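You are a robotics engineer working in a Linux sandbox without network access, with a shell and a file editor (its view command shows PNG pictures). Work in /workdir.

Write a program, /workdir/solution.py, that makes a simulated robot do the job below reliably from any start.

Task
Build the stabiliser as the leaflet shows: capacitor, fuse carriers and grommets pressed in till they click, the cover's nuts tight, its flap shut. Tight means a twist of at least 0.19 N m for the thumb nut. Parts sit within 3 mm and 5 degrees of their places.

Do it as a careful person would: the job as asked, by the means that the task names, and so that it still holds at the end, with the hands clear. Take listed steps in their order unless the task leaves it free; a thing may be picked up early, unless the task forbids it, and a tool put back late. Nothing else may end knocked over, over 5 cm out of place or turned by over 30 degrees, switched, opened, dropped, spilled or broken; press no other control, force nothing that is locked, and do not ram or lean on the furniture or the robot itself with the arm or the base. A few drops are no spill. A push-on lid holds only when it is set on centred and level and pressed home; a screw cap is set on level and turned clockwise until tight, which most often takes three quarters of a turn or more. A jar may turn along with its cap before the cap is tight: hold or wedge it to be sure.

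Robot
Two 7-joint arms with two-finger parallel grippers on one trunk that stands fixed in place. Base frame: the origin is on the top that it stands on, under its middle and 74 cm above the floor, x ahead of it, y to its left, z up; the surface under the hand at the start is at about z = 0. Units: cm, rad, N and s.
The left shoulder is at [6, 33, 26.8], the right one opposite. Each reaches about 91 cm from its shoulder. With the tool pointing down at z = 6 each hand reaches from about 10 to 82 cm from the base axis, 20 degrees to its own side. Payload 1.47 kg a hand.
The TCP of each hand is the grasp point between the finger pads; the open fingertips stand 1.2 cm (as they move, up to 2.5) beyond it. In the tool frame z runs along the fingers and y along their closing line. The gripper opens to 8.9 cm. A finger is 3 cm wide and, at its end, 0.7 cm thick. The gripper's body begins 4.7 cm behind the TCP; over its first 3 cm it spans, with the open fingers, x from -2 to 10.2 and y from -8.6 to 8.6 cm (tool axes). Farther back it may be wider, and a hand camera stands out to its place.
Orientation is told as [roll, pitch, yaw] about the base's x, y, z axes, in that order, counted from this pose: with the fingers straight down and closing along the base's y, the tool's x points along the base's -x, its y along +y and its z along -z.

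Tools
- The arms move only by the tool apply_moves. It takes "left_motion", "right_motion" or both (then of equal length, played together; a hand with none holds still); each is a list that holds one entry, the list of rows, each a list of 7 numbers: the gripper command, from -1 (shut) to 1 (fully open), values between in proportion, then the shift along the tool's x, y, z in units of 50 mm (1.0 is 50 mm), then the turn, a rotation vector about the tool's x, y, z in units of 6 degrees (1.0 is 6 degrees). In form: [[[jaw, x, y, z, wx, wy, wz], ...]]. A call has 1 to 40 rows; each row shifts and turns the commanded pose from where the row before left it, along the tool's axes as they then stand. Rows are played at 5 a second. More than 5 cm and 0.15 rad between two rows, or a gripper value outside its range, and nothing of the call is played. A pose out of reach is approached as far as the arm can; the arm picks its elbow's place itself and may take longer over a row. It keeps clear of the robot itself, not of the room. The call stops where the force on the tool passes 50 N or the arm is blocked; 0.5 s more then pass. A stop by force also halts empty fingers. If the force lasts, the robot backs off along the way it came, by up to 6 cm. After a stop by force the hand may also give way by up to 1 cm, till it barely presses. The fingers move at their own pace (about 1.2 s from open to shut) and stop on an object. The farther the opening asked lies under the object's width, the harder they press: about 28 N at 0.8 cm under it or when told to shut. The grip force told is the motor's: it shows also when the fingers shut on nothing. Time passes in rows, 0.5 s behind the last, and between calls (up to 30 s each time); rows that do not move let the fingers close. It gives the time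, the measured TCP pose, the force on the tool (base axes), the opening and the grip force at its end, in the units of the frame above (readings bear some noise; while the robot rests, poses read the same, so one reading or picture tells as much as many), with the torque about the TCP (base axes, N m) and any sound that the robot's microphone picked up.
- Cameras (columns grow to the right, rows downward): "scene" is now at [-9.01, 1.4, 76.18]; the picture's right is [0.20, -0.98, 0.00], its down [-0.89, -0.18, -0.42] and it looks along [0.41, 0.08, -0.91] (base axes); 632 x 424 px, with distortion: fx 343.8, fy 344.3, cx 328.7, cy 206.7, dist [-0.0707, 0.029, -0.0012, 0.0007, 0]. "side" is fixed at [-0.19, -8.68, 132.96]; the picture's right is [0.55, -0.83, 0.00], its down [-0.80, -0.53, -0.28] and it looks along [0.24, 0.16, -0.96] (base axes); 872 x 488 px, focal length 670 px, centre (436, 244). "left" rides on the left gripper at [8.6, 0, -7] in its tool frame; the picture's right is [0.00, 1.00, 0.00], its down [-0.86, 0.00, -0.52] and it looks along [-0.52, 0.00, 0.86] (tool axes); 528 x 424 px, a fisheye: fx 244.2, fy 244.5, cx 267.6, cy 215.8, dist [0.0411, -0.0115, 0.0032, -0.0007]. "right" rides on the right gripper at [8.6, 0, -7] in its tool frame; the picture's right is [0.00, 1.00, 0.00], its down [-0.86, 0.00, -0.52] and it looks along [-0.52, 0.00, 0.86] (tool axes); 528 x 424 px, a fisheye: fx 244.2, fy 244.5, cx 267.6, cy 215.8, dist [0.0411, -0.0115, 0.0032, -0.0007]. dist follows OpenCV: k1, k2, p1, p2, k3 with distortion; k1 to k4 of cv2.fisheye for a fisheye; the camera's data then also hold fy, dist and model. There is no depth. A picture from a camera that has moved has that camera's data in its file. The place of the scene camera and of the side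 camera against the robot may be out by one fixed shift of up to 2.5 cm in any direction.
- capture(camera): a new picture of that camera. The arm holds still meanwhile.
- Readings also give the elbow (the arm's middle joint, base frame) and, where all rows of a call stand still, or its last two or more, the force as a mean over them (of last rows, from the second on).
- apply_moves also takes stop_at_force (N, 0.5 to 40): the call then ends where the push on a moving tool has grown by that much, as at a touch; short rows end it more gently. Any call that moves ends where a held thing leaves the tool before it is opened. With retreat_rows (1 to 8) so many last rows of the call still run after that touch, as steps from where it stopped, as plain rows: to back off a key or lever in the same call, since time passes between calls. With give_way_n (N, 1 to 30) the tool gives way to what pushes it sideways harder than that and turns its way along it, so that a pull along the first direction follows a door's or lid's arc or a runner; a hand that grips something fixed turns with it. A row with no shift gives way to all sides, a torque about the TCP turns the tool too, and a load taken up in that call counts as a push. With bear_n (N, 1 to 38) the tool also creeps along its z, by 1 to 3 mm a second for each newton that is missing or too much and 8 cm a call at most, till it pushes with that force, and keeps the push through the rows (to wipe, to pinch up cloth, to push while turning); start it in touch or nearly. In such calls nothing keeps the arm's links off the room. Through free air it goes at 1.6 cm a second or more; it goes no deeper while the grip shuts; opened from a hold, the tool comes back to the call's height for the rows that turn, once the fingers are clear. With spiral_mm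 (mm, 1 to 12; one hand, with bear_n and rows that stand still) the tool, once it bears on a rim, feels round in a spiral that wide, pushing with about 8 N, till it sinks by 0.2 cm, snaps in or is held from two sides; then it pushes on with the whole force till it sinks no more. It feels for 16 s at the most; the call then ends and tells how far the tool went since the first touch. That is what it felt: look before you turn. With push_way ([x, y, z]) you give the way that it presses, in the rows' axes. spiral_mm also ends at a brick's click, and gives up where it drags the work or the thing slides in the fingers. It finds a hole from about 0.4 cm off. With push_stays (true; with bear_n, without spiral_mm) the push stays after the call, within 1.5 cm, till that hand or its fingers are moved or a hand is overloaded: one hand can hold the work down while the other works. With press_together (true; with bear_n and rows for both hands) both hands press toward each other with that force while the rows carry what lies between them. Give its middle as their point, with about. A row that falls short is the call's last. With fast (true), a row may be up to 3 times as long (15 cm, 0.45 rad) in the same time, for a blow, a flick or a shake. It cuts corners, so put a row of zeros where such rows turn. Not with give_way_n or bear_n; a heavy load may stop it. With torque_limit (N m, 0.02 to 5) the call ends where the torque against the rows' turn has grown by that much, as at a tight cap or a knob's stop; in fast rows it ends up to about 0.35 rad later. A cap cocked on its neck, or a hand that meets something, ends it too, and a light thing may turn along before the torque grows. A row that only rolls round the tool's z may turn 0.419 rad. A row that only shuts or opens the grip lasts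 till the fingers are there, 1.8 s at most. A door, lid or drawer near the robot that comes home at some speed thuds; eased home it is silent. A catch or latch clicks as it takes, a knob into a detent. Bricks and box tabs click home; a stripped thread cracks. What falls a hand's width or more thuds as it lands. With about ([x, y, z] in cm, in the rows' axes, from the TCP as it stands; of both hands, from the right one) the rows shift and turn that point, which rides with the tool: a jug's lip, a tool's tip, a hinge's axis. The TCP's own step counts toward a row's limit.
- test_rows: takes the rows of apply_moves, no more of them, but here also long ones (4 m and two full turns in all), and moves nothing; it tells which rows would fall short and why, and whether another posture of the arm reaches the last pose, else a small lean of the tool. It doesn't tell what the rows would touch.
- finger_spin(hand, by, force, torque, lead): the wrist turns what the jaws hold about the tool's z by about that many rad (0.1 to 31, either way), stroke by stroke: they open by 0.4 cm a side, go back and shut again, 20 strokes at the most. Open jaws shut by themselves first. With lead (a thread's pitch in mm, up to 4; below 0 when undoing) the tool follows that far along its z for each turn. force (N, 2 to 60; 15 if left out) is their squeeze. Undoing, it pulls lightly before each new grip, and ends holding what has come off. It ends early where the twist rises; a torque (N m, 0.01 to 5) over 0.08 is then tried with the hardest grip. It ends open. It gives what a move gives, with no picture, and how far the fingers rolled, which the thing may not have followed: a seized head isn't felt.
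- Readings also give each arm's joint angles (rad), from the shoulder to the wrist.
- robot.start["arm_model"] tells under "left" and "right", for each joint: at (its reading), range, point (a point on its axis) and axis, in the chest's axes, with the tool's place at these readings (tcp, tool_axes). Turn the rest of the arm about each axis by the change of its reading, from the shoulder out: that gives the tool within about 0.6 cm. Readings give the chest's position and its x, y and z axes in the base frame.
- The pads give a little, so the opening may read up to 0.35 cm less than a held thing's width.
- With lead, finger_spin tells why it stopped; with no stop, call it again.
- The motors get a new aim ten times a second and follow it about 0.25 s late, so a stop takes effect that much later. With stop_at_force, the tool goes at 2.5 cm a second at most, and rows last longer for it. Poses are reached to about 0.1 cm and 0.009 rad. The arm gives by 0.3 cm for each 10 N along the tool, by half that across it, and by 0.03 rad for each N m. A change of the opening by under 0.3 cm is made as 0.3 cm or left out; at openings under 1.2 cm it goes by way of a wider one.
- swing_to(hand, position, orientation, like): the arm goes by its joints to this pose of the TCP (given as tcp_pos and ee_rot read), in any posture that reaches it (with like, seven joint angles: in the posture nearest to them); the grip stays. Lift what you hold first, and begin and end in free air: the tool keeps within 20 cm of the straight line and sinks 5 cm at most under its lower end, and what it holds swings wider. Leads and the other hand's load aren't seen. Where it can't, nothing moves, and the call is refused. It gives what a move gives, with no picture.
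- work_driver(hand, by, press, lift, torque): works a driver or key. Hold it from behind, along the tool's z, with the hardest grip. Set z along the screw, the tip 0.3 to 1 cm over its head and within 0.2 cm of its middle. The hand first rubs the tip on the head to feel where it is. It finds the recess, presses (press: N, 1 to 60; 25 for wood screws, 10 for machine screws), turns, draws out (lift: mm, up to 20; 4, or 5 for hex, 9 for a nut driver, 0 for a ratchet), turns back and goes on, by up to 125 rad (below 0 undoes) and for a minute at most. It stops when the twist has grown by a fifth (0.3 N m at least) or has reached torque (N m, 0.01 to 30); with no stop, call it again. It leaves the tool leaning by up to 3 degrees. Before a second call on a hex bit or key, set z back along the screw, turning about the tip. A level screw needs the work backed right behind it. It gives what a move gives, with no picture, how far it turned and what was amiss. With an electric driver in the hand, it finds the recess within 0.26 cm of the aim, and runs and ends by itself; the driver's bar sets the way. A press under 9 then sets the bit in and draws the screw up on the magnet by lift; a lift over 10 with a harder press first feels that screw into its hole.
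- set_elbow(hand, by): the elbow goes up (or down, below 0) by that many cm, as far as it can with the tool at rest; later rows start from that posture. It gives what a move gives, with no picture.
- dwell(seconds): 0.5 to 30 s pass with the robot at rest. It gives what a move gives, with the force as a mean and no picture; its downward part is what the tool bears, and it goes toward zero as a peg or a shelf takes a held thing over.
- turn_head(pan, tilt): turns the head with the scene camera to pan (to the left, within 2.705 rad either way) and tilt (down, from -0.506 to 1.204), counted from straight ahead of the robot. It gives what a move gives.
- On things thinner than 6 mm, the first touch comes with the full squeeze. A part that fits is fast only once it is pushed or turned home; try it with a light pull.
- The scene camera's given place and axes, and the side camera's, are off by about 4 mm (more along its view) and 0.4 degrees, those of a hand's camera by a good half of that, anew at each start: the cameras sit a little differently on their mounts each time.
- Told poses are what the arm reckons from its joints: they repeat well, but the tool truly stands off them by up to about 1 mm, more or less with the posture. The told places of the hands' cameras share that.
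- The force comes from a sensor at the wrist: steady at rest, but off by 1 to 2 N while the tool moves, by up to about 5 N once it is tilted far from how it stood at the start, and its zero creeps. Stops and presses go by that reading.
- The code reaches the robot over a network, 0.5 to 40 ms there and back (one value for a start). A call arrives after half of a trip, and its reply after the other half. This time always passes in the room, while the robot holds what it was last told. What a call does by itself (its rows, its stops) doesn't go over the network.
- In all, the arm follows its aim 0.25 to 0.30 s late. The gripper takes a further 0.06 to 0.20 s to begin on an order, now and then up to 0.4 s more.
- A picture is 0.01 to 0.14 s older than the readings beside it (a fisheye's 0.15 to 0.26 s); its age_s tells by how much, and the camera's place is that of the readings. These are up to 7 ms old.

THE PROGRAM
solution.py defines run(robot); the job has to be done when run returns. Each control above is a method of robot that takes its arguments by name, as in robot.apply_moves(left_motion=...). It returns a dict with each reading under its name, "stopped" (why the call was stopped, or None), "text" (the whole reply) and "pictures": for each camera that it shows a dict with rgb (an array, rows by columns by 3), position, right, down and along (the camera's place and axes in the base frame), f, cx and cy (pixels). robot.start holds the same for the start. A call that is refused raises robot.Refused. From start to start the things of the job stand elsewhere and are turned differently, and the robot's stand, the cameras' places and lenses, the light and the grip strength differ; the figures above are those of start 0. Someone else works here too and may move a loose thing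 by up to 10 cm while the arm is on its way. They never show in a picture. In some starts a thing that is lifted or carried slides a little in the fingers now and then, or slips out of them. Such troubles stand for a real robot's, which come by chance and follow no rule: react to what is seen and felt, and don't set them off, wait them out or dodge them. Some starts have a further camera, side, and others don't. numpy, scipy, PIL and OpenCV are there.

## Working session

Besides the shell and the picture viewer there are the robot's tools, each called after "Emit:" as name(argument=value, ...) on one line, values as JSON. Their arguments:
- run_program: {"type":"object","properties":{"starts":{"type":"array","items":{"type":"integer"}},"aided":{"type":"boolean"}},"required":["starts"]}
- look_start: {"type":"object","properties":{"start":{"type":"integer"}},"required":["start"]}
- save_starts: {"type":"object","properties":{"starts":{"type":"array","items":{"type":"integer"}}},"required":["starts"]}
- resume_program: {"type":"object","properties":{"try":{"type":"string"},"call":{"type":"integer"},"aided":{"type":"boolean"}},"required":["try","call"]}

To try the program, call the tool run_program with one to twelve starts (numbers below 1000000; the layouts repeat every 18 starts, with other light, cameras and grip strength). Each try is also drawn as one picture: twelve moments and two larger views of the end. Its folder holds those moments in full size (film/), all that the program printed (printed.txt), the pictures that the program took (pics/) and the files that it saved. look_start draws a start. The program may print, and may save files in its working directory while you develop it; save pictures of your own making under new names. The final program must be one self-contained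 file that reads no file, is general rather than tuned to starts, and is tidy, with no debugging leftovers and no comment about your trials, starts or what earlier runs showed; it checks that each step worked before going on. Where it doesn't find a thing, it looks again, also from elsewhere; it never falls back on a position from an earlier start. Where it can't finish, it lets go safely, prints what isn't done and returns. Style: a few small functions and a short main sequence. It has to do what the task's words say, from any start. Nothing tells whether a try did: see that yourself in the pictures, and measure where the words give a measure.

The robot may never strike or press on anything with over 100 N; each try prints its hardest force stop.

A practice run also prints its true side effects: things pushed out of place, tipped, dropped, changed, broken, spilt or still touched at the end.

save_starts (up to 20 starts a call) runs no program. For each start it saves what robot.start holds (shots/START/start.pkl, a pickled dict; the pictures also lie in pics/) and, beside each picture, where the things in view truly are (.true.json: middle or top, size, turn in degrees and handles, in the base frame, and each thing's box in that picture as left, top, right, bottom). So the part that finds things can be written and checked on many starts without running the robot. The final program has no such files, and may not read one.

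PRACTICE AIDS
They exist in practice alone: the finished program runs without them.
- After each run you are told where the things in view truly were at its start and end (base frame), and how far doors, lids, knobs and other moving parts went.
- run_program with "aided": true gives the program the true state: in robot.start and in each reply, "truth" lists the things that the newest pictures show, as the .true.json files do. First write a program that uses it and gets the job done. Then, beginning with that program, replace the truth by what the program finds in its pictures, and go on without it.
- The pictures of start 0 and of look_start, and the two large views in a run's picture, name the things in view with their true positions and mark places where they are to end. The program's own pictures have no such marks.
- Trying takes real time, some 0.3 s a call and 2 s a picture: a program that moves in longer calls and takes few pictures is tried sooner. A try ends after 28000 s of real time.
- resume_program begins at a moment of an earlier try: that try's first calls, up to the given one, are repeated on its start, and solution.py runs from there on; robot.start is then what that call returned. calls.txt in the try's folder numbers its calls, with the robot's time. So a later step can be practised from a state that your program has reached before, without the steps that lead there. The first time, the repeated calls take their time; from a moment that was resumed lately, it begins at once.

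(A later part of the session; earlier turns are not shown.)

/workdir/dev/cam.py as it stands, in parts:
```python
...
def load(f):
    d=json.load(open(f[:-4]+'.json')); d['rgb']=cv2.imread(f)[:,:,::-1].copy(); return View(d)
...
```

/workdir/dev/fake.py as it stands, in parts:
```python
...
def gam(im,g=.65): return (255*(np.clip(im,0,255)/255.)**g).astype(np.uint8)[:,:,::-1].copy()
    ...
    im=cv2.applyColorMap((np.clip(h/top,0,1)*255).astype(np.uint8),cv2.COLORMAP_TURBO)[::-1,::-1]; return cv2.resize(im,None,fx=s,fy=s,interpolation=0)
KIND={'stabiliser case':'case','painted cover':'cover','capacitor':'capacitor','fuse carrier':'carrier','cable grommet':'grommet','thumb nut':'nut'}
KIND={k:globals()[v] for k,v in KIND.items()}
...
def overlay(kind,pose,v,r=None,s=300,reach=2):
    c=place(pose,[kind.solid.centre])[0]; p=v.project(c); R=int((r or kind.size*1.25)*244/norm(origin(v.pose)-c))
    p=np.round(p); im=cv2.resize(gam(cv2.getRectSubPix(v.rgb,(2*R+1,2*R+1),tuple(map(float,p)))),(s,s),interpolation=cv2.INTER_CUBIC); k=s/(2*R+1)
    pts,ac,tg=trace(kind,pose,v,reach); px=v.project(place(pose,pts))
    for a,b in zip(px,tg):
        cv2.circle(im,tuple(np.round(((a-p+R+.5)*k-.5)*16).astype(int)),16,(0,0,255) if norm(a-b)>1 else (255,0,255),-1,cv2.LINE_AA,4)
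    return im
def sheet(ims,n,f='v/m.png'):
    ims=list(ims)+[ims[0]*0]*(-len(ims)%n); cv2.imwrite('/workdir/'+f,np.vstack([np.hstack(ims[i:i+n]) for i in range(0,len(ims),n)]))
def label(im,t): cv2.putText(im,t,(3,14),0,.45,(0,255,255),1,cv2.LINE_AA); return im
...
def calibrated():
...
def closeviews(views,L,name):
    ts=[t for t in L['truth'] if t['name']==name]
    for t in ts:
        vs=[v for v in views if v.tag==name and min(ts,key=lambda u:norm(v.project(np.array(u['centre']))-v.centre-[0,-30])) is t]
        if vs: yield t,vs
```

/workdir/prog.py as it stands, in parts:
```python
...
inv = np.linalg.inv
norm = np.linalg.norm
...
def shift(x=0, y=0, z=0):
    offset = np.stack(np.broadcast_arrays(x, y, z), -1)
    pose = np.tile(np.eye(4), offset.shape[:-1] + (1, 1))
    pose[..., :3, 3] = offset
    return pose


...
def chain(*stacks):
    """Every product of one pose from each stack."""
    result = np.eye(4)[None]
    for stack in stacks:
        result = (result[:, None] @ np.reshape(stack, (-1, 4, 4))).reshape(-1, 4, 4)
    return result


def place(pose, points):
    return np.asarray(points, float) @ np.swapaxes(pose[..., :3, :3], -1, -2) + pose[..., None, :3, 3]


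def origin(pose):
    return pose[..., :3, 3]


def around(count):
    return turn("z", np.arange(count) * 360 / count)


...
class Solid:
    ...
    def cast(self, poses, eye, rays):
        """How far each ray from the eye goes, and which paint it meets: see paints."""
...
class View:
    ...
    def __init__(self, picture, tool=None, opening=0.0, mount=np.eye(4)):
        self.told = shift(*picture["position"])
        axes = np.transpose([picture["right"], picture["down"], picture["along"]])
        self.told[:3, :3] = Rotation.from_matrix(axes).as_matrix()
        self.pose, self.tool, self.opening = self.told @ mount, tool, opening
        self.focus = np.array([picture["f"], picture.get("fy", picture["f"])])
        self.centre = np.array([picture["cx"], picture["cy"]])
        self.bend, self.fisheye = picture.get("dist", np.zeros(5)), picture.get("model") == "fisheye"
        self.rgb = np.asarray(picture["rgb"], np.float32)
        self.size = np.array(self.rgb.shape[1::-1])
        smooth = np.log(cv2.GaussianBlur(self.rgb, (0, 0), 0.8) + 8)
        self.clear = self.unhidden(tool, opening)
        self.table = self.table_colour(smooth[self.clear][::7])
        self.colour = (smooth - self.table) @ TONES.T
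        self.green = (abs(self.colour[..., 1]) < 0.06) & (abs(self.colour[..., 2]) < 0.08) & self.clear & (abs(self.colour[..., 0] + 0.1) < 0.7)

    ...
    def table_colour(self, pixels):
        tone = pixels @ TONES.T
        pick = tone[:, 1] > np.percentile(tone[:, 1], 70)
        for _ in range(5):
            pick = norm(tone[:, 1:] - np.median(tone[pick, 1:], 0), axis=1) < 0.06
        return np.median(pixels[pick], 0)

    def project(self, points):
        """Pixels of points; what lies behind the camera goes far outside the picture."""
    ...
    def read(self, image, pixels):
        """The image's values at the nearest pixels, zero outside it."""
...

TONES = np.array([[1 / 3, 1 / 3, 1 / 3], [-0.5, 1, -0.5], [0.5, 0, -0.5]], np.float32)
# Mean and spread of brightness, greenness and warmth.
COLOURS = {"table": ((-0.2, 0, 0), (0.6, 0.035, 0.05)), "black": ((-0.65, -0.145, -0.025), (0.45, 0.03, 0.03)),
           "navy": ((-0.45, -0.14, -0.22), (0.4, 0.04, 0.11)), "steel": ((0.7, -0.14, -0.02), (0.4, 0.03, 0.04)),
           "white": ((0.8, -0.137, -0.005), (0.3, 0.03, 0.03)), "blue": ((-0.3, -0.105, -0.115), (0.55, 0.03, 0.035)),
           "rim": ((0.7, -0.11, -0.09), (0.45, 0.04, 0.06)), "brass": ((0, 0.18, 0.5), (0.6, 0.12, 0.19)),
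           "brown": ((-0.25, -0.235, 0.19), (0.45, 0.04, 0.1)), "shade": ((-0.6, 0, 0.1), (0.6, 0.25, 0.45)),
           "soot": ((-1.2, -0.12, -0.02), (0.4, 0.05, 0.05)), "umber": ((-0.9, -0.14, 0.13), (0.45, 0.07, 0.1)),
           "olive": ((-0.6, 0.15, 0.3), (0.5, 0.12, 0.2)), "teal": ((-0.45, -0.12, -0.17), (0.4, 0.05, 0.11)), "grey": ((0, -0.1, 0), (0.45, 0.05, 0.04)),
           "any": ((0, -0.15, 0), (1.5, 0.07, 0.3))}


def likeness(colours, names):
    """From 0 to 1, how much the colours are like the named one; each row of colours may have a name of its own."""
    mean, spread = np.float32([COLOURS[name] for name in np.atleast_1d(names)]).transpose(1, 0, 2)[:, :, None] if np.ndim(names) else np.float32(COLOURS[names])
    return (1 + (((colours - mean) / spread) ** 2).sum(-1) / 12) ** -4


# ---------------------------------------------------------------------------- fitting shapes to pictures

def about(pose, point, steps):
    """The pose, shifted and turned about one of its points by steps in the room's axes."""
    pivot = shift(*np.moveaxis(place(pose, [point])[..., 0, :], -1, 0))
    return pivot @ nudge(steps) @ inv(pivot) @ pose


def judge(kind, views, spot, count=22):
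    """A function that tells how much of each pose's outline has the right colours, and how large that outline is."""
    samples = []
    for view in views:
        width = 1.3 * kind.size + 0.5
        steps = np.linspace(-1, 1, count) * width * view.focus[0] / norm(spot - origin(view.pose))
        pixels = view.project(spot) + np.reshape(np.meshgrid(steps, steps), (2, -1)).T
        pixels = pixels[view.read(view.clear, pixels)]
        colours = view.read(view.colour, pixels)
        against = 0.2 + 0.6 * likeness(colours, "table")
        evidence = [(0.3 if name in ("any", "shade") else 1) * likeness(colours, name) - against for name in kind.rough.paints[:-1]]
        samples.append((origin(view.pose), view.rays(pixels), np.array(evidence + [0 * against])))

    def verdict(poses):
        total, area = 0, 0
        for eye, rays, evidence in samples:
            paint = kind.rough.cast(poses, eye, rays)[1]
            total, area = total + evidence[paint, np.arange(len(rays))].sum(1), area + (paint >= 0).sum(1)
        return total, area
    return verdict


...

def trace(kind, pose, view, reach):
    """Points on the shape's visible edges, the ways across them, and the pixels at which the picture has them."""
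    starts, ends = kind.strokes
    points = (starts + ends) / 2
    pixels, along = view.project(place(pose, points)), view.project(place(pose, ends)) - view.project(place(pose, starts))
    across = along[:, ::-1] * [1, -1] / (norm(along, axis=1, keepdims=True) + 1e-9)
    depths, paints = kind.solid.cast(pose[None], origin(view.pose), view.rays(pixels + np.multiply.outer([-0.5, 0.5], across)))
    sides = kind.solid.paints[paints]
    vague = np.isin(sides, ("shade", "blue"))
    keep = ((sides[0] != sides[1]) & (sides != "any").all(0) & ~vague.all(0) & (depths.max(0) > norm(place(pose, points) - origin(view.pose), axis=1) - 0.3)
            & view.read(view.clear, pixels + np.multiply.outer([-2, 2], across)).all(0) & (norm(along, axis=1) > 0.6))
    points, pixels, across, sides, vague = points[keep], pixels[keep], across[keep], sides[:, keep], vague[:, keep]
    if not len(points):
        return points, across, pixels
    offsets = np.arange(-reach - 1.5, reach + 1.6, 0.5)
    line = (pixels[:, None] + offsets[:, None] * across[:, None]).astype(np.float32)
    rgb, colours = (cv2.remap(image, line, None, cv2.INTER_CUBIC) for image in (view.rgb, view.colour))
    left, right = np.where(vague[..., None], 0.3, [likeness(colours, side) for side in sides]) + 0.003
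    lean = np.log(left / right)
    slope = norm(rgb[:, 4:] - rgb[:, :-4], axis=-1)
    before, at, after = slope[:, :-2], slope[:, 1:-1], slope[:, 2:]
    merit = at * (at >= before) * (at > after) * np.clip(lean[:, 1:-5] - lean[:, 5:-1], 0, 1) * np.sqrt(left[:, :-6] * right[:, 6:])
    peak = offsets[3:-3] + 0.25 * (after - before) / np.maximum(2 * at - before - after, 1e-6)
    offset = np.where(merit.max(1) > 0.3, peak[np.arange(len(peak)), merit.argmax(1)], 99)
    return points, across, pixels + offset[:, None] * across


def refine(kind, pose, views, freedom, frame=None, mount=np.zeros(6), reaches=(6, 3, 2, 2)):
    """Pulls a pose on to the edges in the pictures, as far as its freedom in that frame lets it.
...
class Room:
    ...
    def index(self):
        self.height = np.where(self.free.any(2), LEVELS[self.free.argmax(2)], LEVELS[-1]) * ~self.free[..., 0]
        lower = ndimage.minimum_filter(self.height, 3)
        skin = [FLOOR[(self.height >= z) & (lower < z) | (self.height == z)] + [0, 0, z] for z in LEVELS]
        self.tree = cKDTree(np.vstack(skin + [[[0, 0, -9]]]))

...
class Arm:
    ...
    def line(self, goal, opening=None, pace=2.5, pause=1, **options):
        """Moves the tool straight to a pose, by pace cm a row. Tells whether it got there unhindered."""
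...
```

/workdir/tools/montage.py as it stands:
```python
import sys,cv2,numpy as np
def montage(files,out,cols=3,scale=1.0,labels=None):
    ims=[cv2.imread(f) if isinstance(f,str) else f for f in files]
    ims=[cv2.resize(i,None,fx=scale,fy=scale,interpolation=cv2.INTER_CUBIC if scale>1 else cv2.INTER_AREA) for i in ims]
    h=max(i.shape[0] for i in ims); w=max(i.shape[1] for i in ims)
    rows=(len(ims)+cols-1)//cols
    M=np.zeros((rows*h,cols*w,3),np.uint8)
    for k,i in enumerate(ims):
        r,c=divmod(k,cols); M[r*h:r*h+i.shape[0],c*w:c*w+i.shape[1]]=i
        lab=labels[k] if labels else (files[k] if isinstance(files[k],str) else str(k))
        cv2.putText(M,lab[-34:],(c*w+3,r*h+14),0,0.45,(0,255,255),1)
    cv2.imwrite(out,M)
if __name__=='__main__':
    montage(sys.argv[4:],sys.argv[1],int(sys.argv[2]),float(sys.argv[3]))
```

```bash
cd /workdir && python - <<'E'
s=open('src/c_pictures.py').read()
i=s.index('TONES = np')
s=s[:i]+'''TONES = np.array([[1 / 3, 1 / 3, 1 / 3], [-0.5, 1, -0.5], [0.5, 0, -0.5]], np.float32)
GREY = np.array([-0.14, 0], np.float32)
# Brightness, greenness and warmth; their spreads; and the brightness at which glare has washed the colour out.
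COLOURS = {"table": (-0.2, 0, 0, 0.55, 0.03, 0.04, 9), "white": (0.85, -0.137, -0.005, 0.25, 0.025, 0.025, 9),
           "blue": (-0.3, -0.105, -0.115, 0.5, 0.03, 0.03, 9), "rim": (0.7, -0.11, -0.09, 0.45, 0.04, 0.06, 9),
           "steel": (0.7, -0.14, -0.025, 0.35, 0.025, 0.035, 9), "grey": (0, -0.1, 0, 0.45, 0.05, 0.04, 9),
           "black": (-0.55, -0.15, -0.022, 0.3, 0.028, 0.025, 9), "soot": (-1.2, -0.1, -0.01, 0.38, 0.05, 0.03, 9),
           "navy": (-0.4, -0.15, -0.3, 0.4, 0.04, 0.1, 0.9), "teal": (-0.45, -0.12, -0.17, 0.35, 0.05, 0.11, 9),
           "brown": (-0.15, -0.25, 0.28, 0.45, 0.035, 0.055, 0.6), "umber": (-0.8, -0.12, 0.19, 0.35, 0.07, 0.1, 9),
           "brass": (0.1, 0.21, 0.57, 0.6, 0.08, 0.12, 1.5), "olive": (-0.55, 0.13, 0.3, 0.35, 0.11, 0.2, 9),
           "shade": (-0.9, 0, 0.2, 0.7, 0.2, 0.35, 9), "any": (0, -0.12, 0, 1, 0.08, 0.25, 9)}


def likeness(colours, name):
    """From 0 to 1, how much the colours are like the named one."""
    mean, spread, glare = np.split(np.float32(COLOURS[name]), [3, 6])
    offset = colours - mean
    offset[..., 1:] += (mean[1:] - GREY) * np.clip(colours[..., :1] + 1 - glare, 0, 1)
    return (1 + ((offset / spread) ** 2).sum(-1) / 12) ** -4


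def evidence(colours, name):
    """From -1 to 1, how much the colours speak for the named one and against the table and the clutter on it."""
    own, table = (likeness(colours, key) / np.prod(COLOURS[key][3:6]) for key in (name, "table"))
    doubt = 0.05 if name in ("white", "blue", "steel", "black", "navy", "brown", "brass") else 0.3
    return np.log(doubt + np.minimum(own / (0.5 * table + 12), 1 / doubt)) / 3
'''
s=s.replace('''        pick = tone[:, 1] > np.percentile(tone[:, 1], 70)
        for _ in range(5):
            pick = norm(tone[:, 1:] - np.median(tone[pick, 1:], 0), axis=1) < 0.06
        return np.median(pixels[pick], 0)''','''        green = np.array([4.4, 0.16, 0.05])
        for width in (0.09, 0.06, 0.05, 0.05):
            pick = norm((tone - green)[:, 1:] * [1.7, 1], axis=1) < width
            green = np.median(tone[pick], 0) if pick.sum() > 100 else green
        return inv(TONES) @ green''').replace('self.colour = (smooth - self.table) @ TONES.T','self.colour = np.float32((smooth - self.table) @ TONES.T)')
open('src/c_pictures.py','w').write(s)
s=open('src/d_fitting.py').read()
i=s.index('def judge'); j=s.index('def trace')
s=s[:i]+'''def judge(kind, views, spot, count=26):
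    """A function that scores poses near a spot by the colours, and tells how much of what it might score that is."""
    samples, limit = [], 0
    for view in views:
        steps = np.linspace(-1, 1, count) * (1.1 * kind.size + 0.7) * view.focus[0] / norm(spot - origin(view.pose))
        pixels = view.project(spot) + np.reshape(np.meshgrid(steps, steps), (2, -1)).T
        pixels = pixels[view.read(view.clear, pixels)]
        table = {name: evidence(view.read(view.colour, pixels), name) for name in set(kind.rough.paints)}
        samples.append((origin(view.pose), view.rays(pixels), np.array([table[name] for name in kind.rough.paints[:-1]] + [0 * pixels[:, 0]])))
        limit += np.max([table[name] for name, _ in kind.signs if name in table], 0, initial=0).sum()

    def verdict(poses):
        total, area = 0, 0
        for eye, rays, gains in samples:
            paint = kind.rough.cast(poses, eye, rays)[1]
            total, area = total + gains[paint, np.arange(len(rays))].sum(1), area + (paint >= 0).sum(1)
        return total / (np.maximum(area, limit) + 10), total
    return verdict


def match(kind, views, spot):
    """The resting pose near a spot that explains the colours best, and how well: above 0.2 or so for the real thing."""
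    verdict, random = judge(kind, views, spot), np.random.default_rng(0)
    best = []
    for rest in kind.rests:
        poses = chain(shift(*spot[:2]), around(18), rest)
        score = verdict(poses)[1]
        for scale in (1, 0.6, 0.35, 0.2, 0.1):
            spread = np.array([0.6, 0.6, 0, 0, 0, min(0.3, 1.2 / kind.size)]) * scale
            keep = np.argsort(-score)[:int(3 + 6 * scale)]
            fresh = about(poses[random.choice(keep, 50)], kind.solid.centre, random.normal(size=(50, 6)) * spread)
            poses, score = np.vstack([poses[keep], fresh]), np.r_[score[keep], verdict(fresh)[1]]
        best.append(poses[score.argmax()])
    quality, score = verdict(np.array(best))
    global SCORE; SCORE = score
    return best[score.argmax()], quality[score.argmax()]


'''+s[j:]
s=s.replace('''    left, right = np.where(vague[..., None], 0.3, [likeness(colours, side) for side in sides]) + 0.003
''','''    left, right = alike = np.full((2,) + line.shape[:2], 0.3)
    for name in set(sides[~vague]):
        alike[sides == name] = likeness(colours, name)[np.nonzero(sides == name)[1]] + 0.003
''')
open('src/d_fitting.py','w').write(s)
E
cat > /tmp/a.py <<'E'
from fake import *
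import prog
FLAT=np.array([1,1,.01,.001,.001,.3])
ims=[]; D=list(calibrated())
for name in sys.argv[1:]:
  kind=KIND[name]; E=[];Q=[]
  for d,views,L in D:
    for t,vs in closeviews(views,L,name):
        if len(vs)<2 or (t['tilt'] not in(0,90,180)) or (kind is cover and t['tilt']): continue
        if kind is nut and any(norm(np.subtract(u['centre'],t['centre'])[:2])<8 for u in L['truth'] if u['name']=='painted cover'): continue
        sp=np.array(t['centre'])+[.4,-.3,0]; cs=[]
        for v in vs[:2]:
            pose,q=match(kind,[v],sp)
            p2,share,_=refine(kind,pose,[v],FLAT); cs.append(p2); Q.append((q,share,np.degrees(np.arccos(p2[2,2]))-t['tilt']))
            if abs(Q[-1][2])>30: print('   wrong',d,prog.SCORE)
            if len(ims)<14*(sys.argv.index(name)) and (v is vs[len(ims)%2] and d>'013_start26' or abs(Q[-1][2])>30): ims+=[label(overlay(kind,p2,v,s=200),f'{d[-2:]} {np.degrees(np.arccos(p2[2,2])):.0f}')]
        a,b=[place(p,[kind.solid.centre])[0] for p in cs]; ya=[np.degrees(np.arctan2(p[1,1],p[0,1])) for p in cs]
        E.append([norm((a-b)[:2]),norm(((a+b)/2-t['centre'])[:2]),abs((ya[0]-ya[1]+90)%180-90)])
  E=np.array(E);Q=np.array(Q); print(name,len(E),'between views',np.percentile(E[:,0],[50,90,100]),'truth',np.percentile(E[:,1],[50,90,100]),'yaw',np.percentile(E[:,2],[50,90,100]),'q',np.percentile(Q[:,0],[0,10,50]),'share',np.percentile(Q[:,1],[0,10,50]),'wrong rest',(abs(Q[:,2])>30).sum())
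sheet(ims,7)
E
tools/py /tmp/a.py 'fuse carrier' capacitor 'cable grommet' 'thumb nut'
```

```text
   wrong 013_start20 [94.9  88.15 83.94 74.53]
fuse carrier 24 between views [0.18 0.4  0.95] truth [0.07 0.15 0.48] yaw [0.89 2.06 4.45] q [0.41 0.66 0.73] share [0.49 0.51 0.59] wrong rest 1
capacitor 13 between views [0.15 0.38 0.49] truth [0.08 0.18 0.2 ] yaw [39.27 72.5  85.95] q [0.65 0.66 0.7 ] share [0.67 0.75 0.83] wrong rest 0
   wrong 012_start21 [77.3  68.74 68.88 80.26]
   wrong 012_start21 [78.99 68.72 69.13 81.72]
   wrong 012_start21 [82.29 73.49 74.55 83.88]
   wrong 012_start23 [77.99 69.06 70.21 84.35]
   wrong 013_start20 [76.74 67.6  67.86 87.01]
   wrong 013_start24 [66.14 56.51 60.67 77.89]
   wrong 013_start26 [75.8  67.63 67.82 88.07]
   wrong 013_start27 [78.87 69.71 69.64 85.97]
   wrong 013_start28 [81.23 72.53 73.76 88.02]
   wrong 013_start32 [75.35 68.12 68.62 81.54]
   wrong 013_start33 [77.59 61.03 66.9  79.03]
   wrong 013_start33 [73.17 65.03 64.12 73.18]
cable grommet 24 between views [0.25 0.54 0.8 ] truth [0.17 0.28 0.35] yaw [ 1.15 56.7  83.27] q [0.48 0.55 0.66] share [0.24 0.33 0.83] wrong rest 12
   wrong 013_start30 [-4.75  0.76]
thumb nut 21 between views [0.17 0.54 0.62] truth [0.09 0.19 0.45] yaw [44.73 77.07 87.47] q [0.01 0.45 0.55] share [0.36 0.73 0.8 ] wrong rest 1
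```

View /workdir/v/m.png

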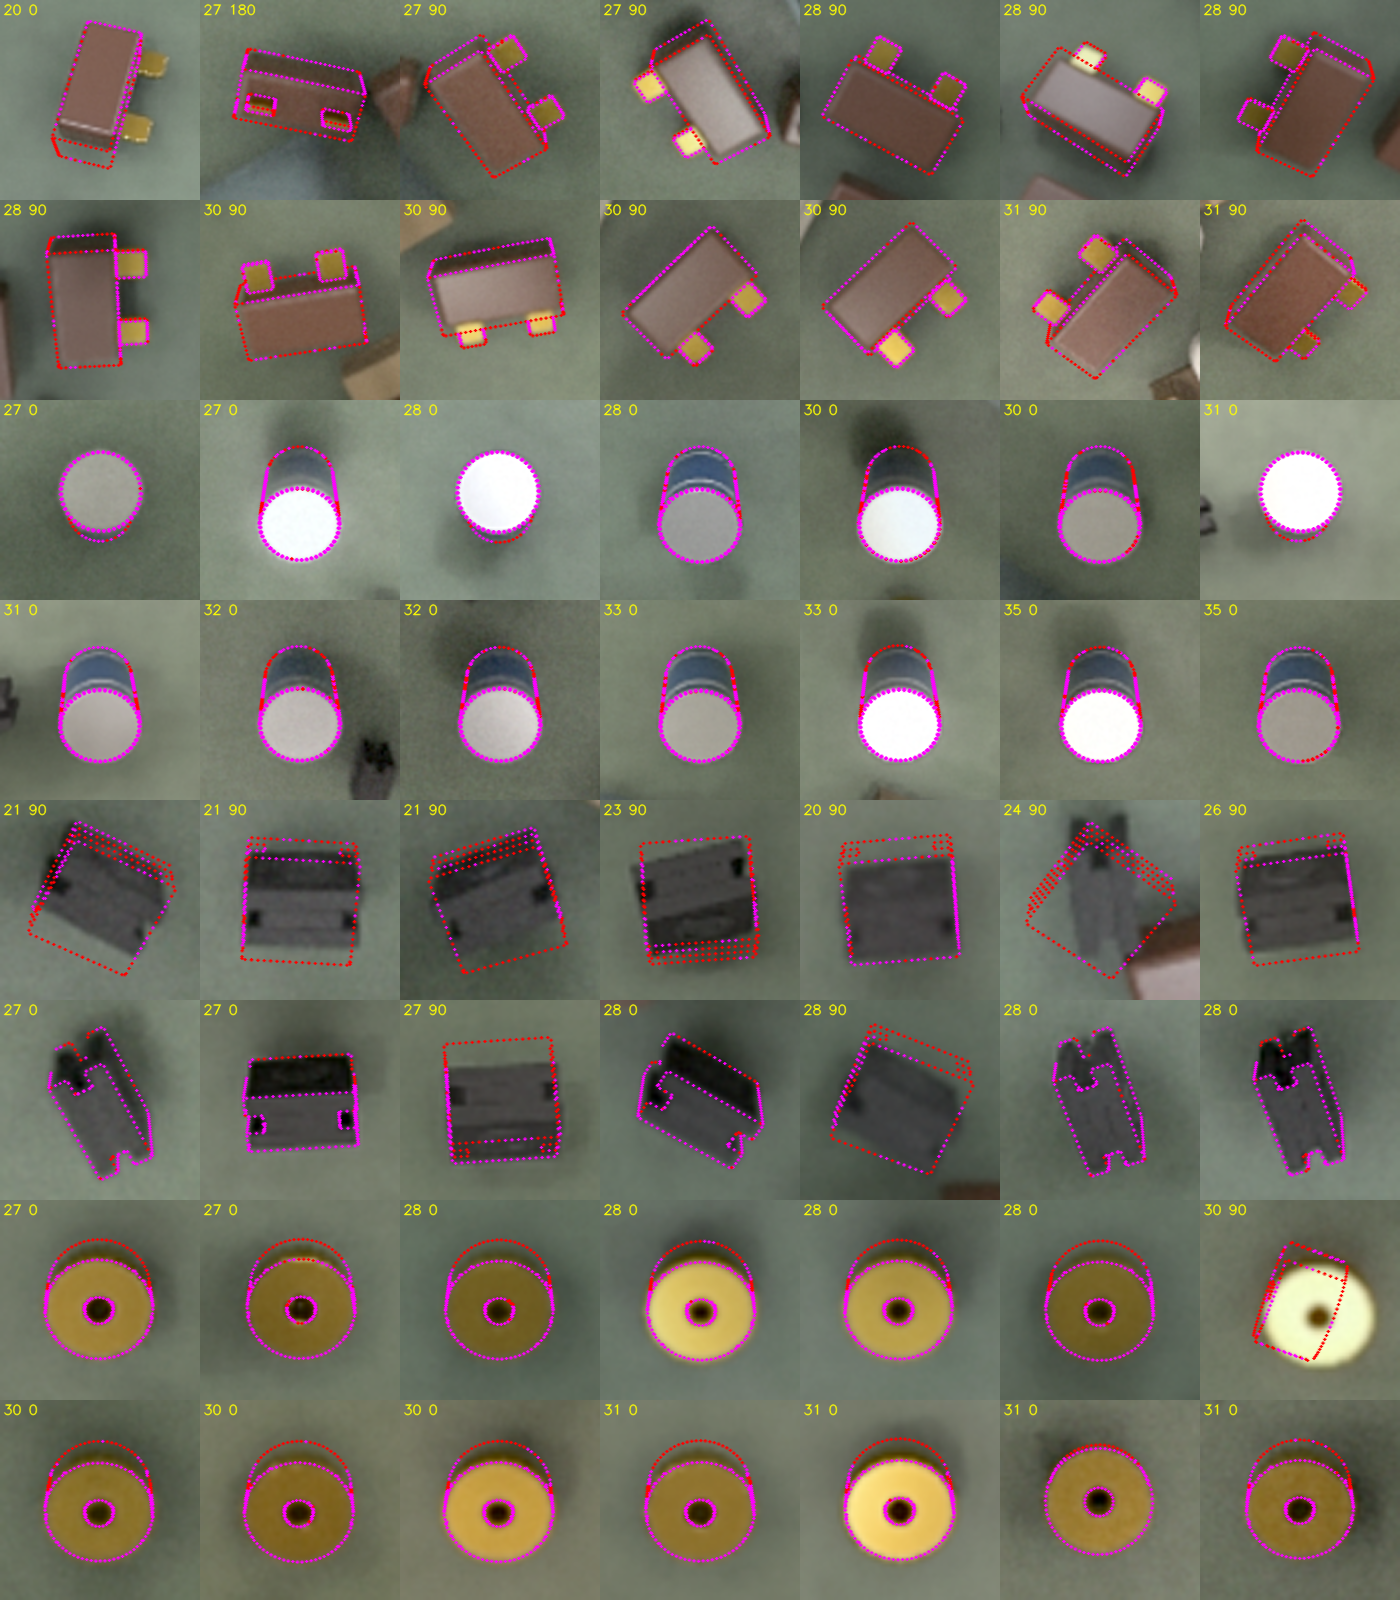

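```bash
cd /workdir && cat > /tmp/a.py <<'E'
from fake import *
good=pickle.load(open('/tmp/good.pkl','rb'))
FLAT=np.array([1,1,.01,.001,.001,.3])
for d,views,L in list(calibrated())[2:9]:
  for side in('left','right'):
    print(d,side)
    for name in('stabiliser case','capacitor','thumb nut'):
      kind=KIND[name]
      for t,vs in closeviews(views,L,name):
        if (d,name,tuple(t['centre'])) not in good: continue
        P=good[d,name,tuple(t['centre'])]
        for v in vs:
            if v.side!=side: continue
            p2,share,_=refine(kind,P,[v],FLAT); e=place(p2,[kind.solid.centre])[0]-t['centre']
            print('    ',name[:8],f'{share:.2f}','err world',e[:2],'in cam',(e*[1,1,0]@v.pose[:3,:3])[:2],'right',v.pose[:2,0],'along',v.pose[:3,2])
E
tools/py /tmp/a.py | head -64; python -c "
import json,glob
f=sorted(glob.glob('runs/013_start18/pics/*left.json'))[3]; print(open(f).read()[:900])"
```

```text
013_start18 left
     stabilis 0.86 err world [ 0.02 -0.05] in cam [-0.05  0.02] right [-0.  1.] along [ 0.51  0.   -0.86]
     stabilis 0.84 err world [ 0.11 -0.05] in cam [-0.1   0.06] right [-0.51  0.86] along [ 0.44  0.26 -0.86]
     stabilis 0.87 err world [ 0.1  -0.04] in cam [ 0.04 -0.09] right [ 0.01 -1.  ] along [-0.51 -0.   -0.86]
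     capacito 0.91 err world [ 0.18 -0.09] in cam [0.11 0.16] right [0.86 0.51] along [ 0.14 -0.23 -0.96]
     capacito 0.87 err world [ 0.13 -0.  ] in cam [-0.11 -0.06] right [-0.86 -0.51] along [-0.26  0.44 -0.86]
     thumb nu 0.83 err world [-0.01 -0.19] in cam [0.08 0.16] right [ 0.87 -0.49] along [-0.13 -0.23 -0.96]
     thumb nu 0.66 err world [ 0.06 -0.08] in cam [-0.09 -0.04] right [-0.87  0.49] along [ 0.25  0.45 -0.86]
013_start18 right
     stabilis 0.88 err world [0.11 0.02] in cam [ 0.11 -0.02] right [ 1. -0.] along [ 0.    0.24 -0.97]
     stabilis 0.86 err world [0.1  0.04] in cam [0.04 0.1 ] right [0. 1.] along [ 0.  0. -1.]
     stabilis 0.85 err world [0.05 0.02] in cam [0.05 0.  ] right [0.87 0.5 ] along [ 0.14 -0.24 -0.96]
     thumb nu 0.80 err world [0.1  0.03] in cam [ 0.1  -0.02] right [ 1. -0.] along [ 0.   -0.52 -0.85]
     thumb nu 0.74 err world [0.   0.02] in cam [-0.    0.02] right [-1.  0.] along [ 0.    0.52 -0.86]
013_start20 left
     stabilis 0.93 err world [-0.06 -0.08] in cam [ 0.01 -0.08] right [-0.87  0.5 ] along [ 0.25  0.46 -0.85]
     stabilis 0.90 err world [-0.   -0.03] in cam [0.01 0.02] right [ 0.87 -0.5 ] along [-0.25 -0.45 -0.86]
     stabilis 0.90 err world [-0.04 -0.01] in cam [0.03 0.03] right [-0.5  -0.87] along [-0.45  0.25 -0.86]
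     capacito 0.83 err world [-0.01 -0.04] in cam [0.04 0.01] right [ 0. -1.] along [-0.52 -0.01 -0.86]
     capacito 0.85 err world [-0.    0.06] in cam [ 0.06 -0.  ] right [-0.01  1.  ] along [ 0.52  0.01 -0.86]
013_start20 right
     stabilis 0.87 err world [-0.   -0.06] in cam [0.03 0.05] right [ 0.87 -0.5 ] along [-0.26 -0.45 -0.86]
     stabilis 0.82 err world [-0.04 -0.02] in cam [ 0.04 -0.02] right [-1. -0.] along [ 0.    0.51 -0.86]
     stabilis 0.83 err world [-0.   -0.05] in cam [-0.04 -0.02] right [-0.5   0.87] along [ 0.45  0.25 -0.86]
     thumb nu 0.78 err world [-0.04 -0.03] in cam [ 0.04 -0.03] right [-1.  0.] along [ 0.    0.52 -0.86]
     thumb nu 0.77 err world [-0.03 -0.09] in cam [-0.03  0.08] right [ 1. -0.] along [-0.   -0.52 -0.86]
     thumb nu 0.78 err world [-0.06 -0.05] in cam [-0.06  0.04] right [ 1. -0.] along [-0.01 -0.52 -0.86]
     thumb nu 0.73 err world [-0.06 -0.01] in cam [ 0.06 -0.01] right [-1. -0.] along [ 0.    0.52 -0.86]
013_start24 left
     stabilis 0.86 err world [0.01 0.01] in cam [0.01 0.  ] right [0.5  0.87] along [ 0.01 -0.01 -1.  ]
     stabilis 0.90 err world [0.15 0.09] in cam [-0.08  0.15] right [-0.87  0.5 ] along [ 0.    0.01 -1.  ]
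     stabilis 0.88 err world [ 0.05 -0.02] in cam [-0.05 -0.02] right [-1. -0.] along [-0.   -0.23 -0.97]
013_start24 right
     stabilis 0.87 err world [0.09 0.38] in cam [ 0.37 -0.11] right [0.5  0.87] along [-0.01 -0.01 -1.  ]
     stabilis 0.83 err world [0.05 0.36] in cam [ 0.22 -0.24] right [0.87 0.5 ] along [ 0.25 -0.45 -0.86]
     stabilis 0.88 err world [-0.01  0.32] in cam [ 0.15 -0.27] right [0.86 0.5 ] along [-0.13  0.21 -0.97]
     capacito 0.87 err world [ 0.22 -0.09] in cam [ 0.19 -0.12] right [ 0.49 -0.87] along [-0.45 -0.25 -0.86]
     capacito 0.85 err world [-0.25  0.03] in cam [ 0.23 -0.08] right [-0.86  0.5 ] along [ 0.26  0.44 -0.86]
     thumb nu 0.72 err world [-0.25  0.19] in cam [ 0.19 -0.21] right [0.01 1.  ] along [ 0.51 -0.01 -0.86]
     thumb nu 0.76 err world [ 0.1  -0.22] in cam [ 0.22 -0.08] right [-0. -1.] along [-0.51  0.01 -0.86]
     thumb nu 0.78 err world [ 0.2  -0.16] in cam [ 0.24 -0.08] right [ 0.5  -0.87] along [-0.45 -0.25 -0.86]
     thumb nu 0.77 err world [-0.31  0.05] in cam [ 0.19 -0.21] right [-0.5   0.87] along [ 0.45  0.25 -0.86]
013_start26 left
     stabilis 0.91 err world [ 0.01 -0.19] in cam [-0.01 -0.16] right [-1.  0.] along [ 0.    0.52 -0.85]
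     stabilis 0.90 err world [ 0.05 -0.06] in cam [0.05 0.05] right [ 1. -0.] along [ 0.   -0.52 -0.85]
     stabilis 0.89 err world [ 0.09 -0.08] in cam [ 0.02 -0.1 ] right [-0.5  -0.86] along [-0.45  0.26 -0.85]
013_start26 right
     stabilis 0.85 err world [0.07 0.13] in cam [ 0.07 -0.11] right [1. 0.] along [ 0.   -0.51 -0.86]
     stabilis 0.85 err world [0.06 0.06] in cam [-0.06  0.05] right [-1.  0.] along [ 0.    0.51 -0.86]
     stabilis 0.84 err world [0.06 0.07] in cam [-0.06  0.06] right [-1.  0.] along [ 0.    0.51 -0.86]
     capacito 0.89 err world [0.08 0.13] in cam [0.13 0.08] right [0. 1.] along [-0.01  0.   -1.  ]
     capacito 0.75 err world [0.13 0.17] in cam [0.17 0.12] right [0. 1.] along [ 0.51 -0.   -0.86]
     thumb nu 0.84 err world [-0.04  0.11] in cam [-0.08  0.08] right [-0.5  -0.86] along [-0.44  0.26 -0.86]
     thumb nu 0.81 err world [0.13 0.14] in cam [0.18 0.04] right [0.5  0.87] along [ 0.44 -0.26 -0.86]
013_start27 left
     stabilis 0.84 err world [0.18 0.03] in cam [0.03 0.17] right [-0.01  1.  ] along [ 0.28  0.01 -0.96]
     stabilis 0.86 err world [ 0.3  -0.01] in cam [0.14 0.26] right [0.49 0.87] along [-0.2   0.12 -0.97]
     stabilis 0.83 err world [ 0.18 -0.01] in cam [0.08 0.14] right [0.49 0.87] along [ 0.45 -0.25 -0.86]
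     capacito 0.91 err world [0.13 0.1 ] in cam [0.02 0.16] right [-0.51  0.86] along [-0.    0.01 -1.  ]
     capacito 0.84 err world [-0.01  0.03] in cam [0.03 0.01] right [-0.51  0.86] along [ 0.45  0.27 -0.85]
013_start27 right
     stabilis 0.92 err world [-0.04  0.19] in cam [ 0.15 -0.11] right [0.5  0.87] along [ 0.45 -0.26 -0.86]
     stabilis 0.89 err world [0.03 0.14] in cam [-0.14 -0.03] right [ 0.01 -1.  ] along [-0.52 -0.   -0.85]
     stabilis 0.91 err world [-0.01  0.04] in cam [ 0.03 -0.03] right [0.49 0.87] along [ 0.45 -0.26 -0.86]
{"position": [21.96, 27.98, 28.96], "right": [1.0, 0.0021, -0.0012], "down": [0.0023, -0.9906, 0.137], "along": [-0.0009, -0.137, -0.9906], "f": 244.2, "cx": 267.6, "cy": 215.8, "fy": 244.5, "dist": [0.0411, -0.0115, 0.0032, -0.0007], "model": "fisheye", "age_s": 0.197}Exception ignored on flushing sys.stdout:
BrokenPipeError: [Errno 32] Broken pipe
```

```bash
cd /workdir && cat > /tmp/b.py <<'E'
from fake import *
ims=[]
def crop(f,x,y,r):
    im=cv2.imread(glob.glob(f)[0])[:,:,::-1]; return cv2.resize(gam(cv2.getRectSubPix(im,(2*r,2*r),(x,y)),.5),(280,280),interpolation=cv2.INTER_CUBIC)
ims+=[crop('runs/007_start7/pics/069_r*png',265,265,45),crop('runs/009_start7/pics/066_r*png',262,265,45),crop('runs/010_start7/pics/164_r*png',345,285,45),crop('runs/009_start7/pics/075_r*png',265,265,45),crop('runs/009_start7/pics/088_r*png',265,265,45)]
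ims+=[crop('runs/006_start7/pics/037_l*png',262,265,55),crop('runs/006_start7/pics/039_l*png',262,265,55),crop('runs/006_start7/pics/042_l*png',262,265,55),crop('runs/006_start7/pics/009_l*png',262,260,55),crop('runs/008_start7/pics/017_r*png',265,265,65)]
for name in('thumb nut','cable grommet'):
  C=[]
  for d,views,L in calibrated():
    for t in L['truth']:
        if t['name']==name:
            for v in views:
                w=np.array(t['centre'])-origin(v.pose); p=v.project(np.array(t['centre']))
                if v.read(v.clear,p[None])[0] and v.read(v.colour,p[None])[0,0]<.5 and (name!='thumb nut' or v.read(v.colour,p[None])[0,2]>.2): C.append((norm(w)*(-w[2]/norm(w))**2,v,p,norm(w)))
  C.sort(key=lambda c:c[0])
  for _,v,p,dist in C[:10]:
    r=int(2.2*244/dist*1.2); ims.append(cv2.resize(gam(cv2.getRectSubPix(v.rgb,(2*r,2*r),tuple(map(float,p))),.5),(280,280),interpolation=cv2.INTER_CUBIC))
sheet(ims,5)
E
tools/py /tmp/b.py
```

```text
(no output)
```

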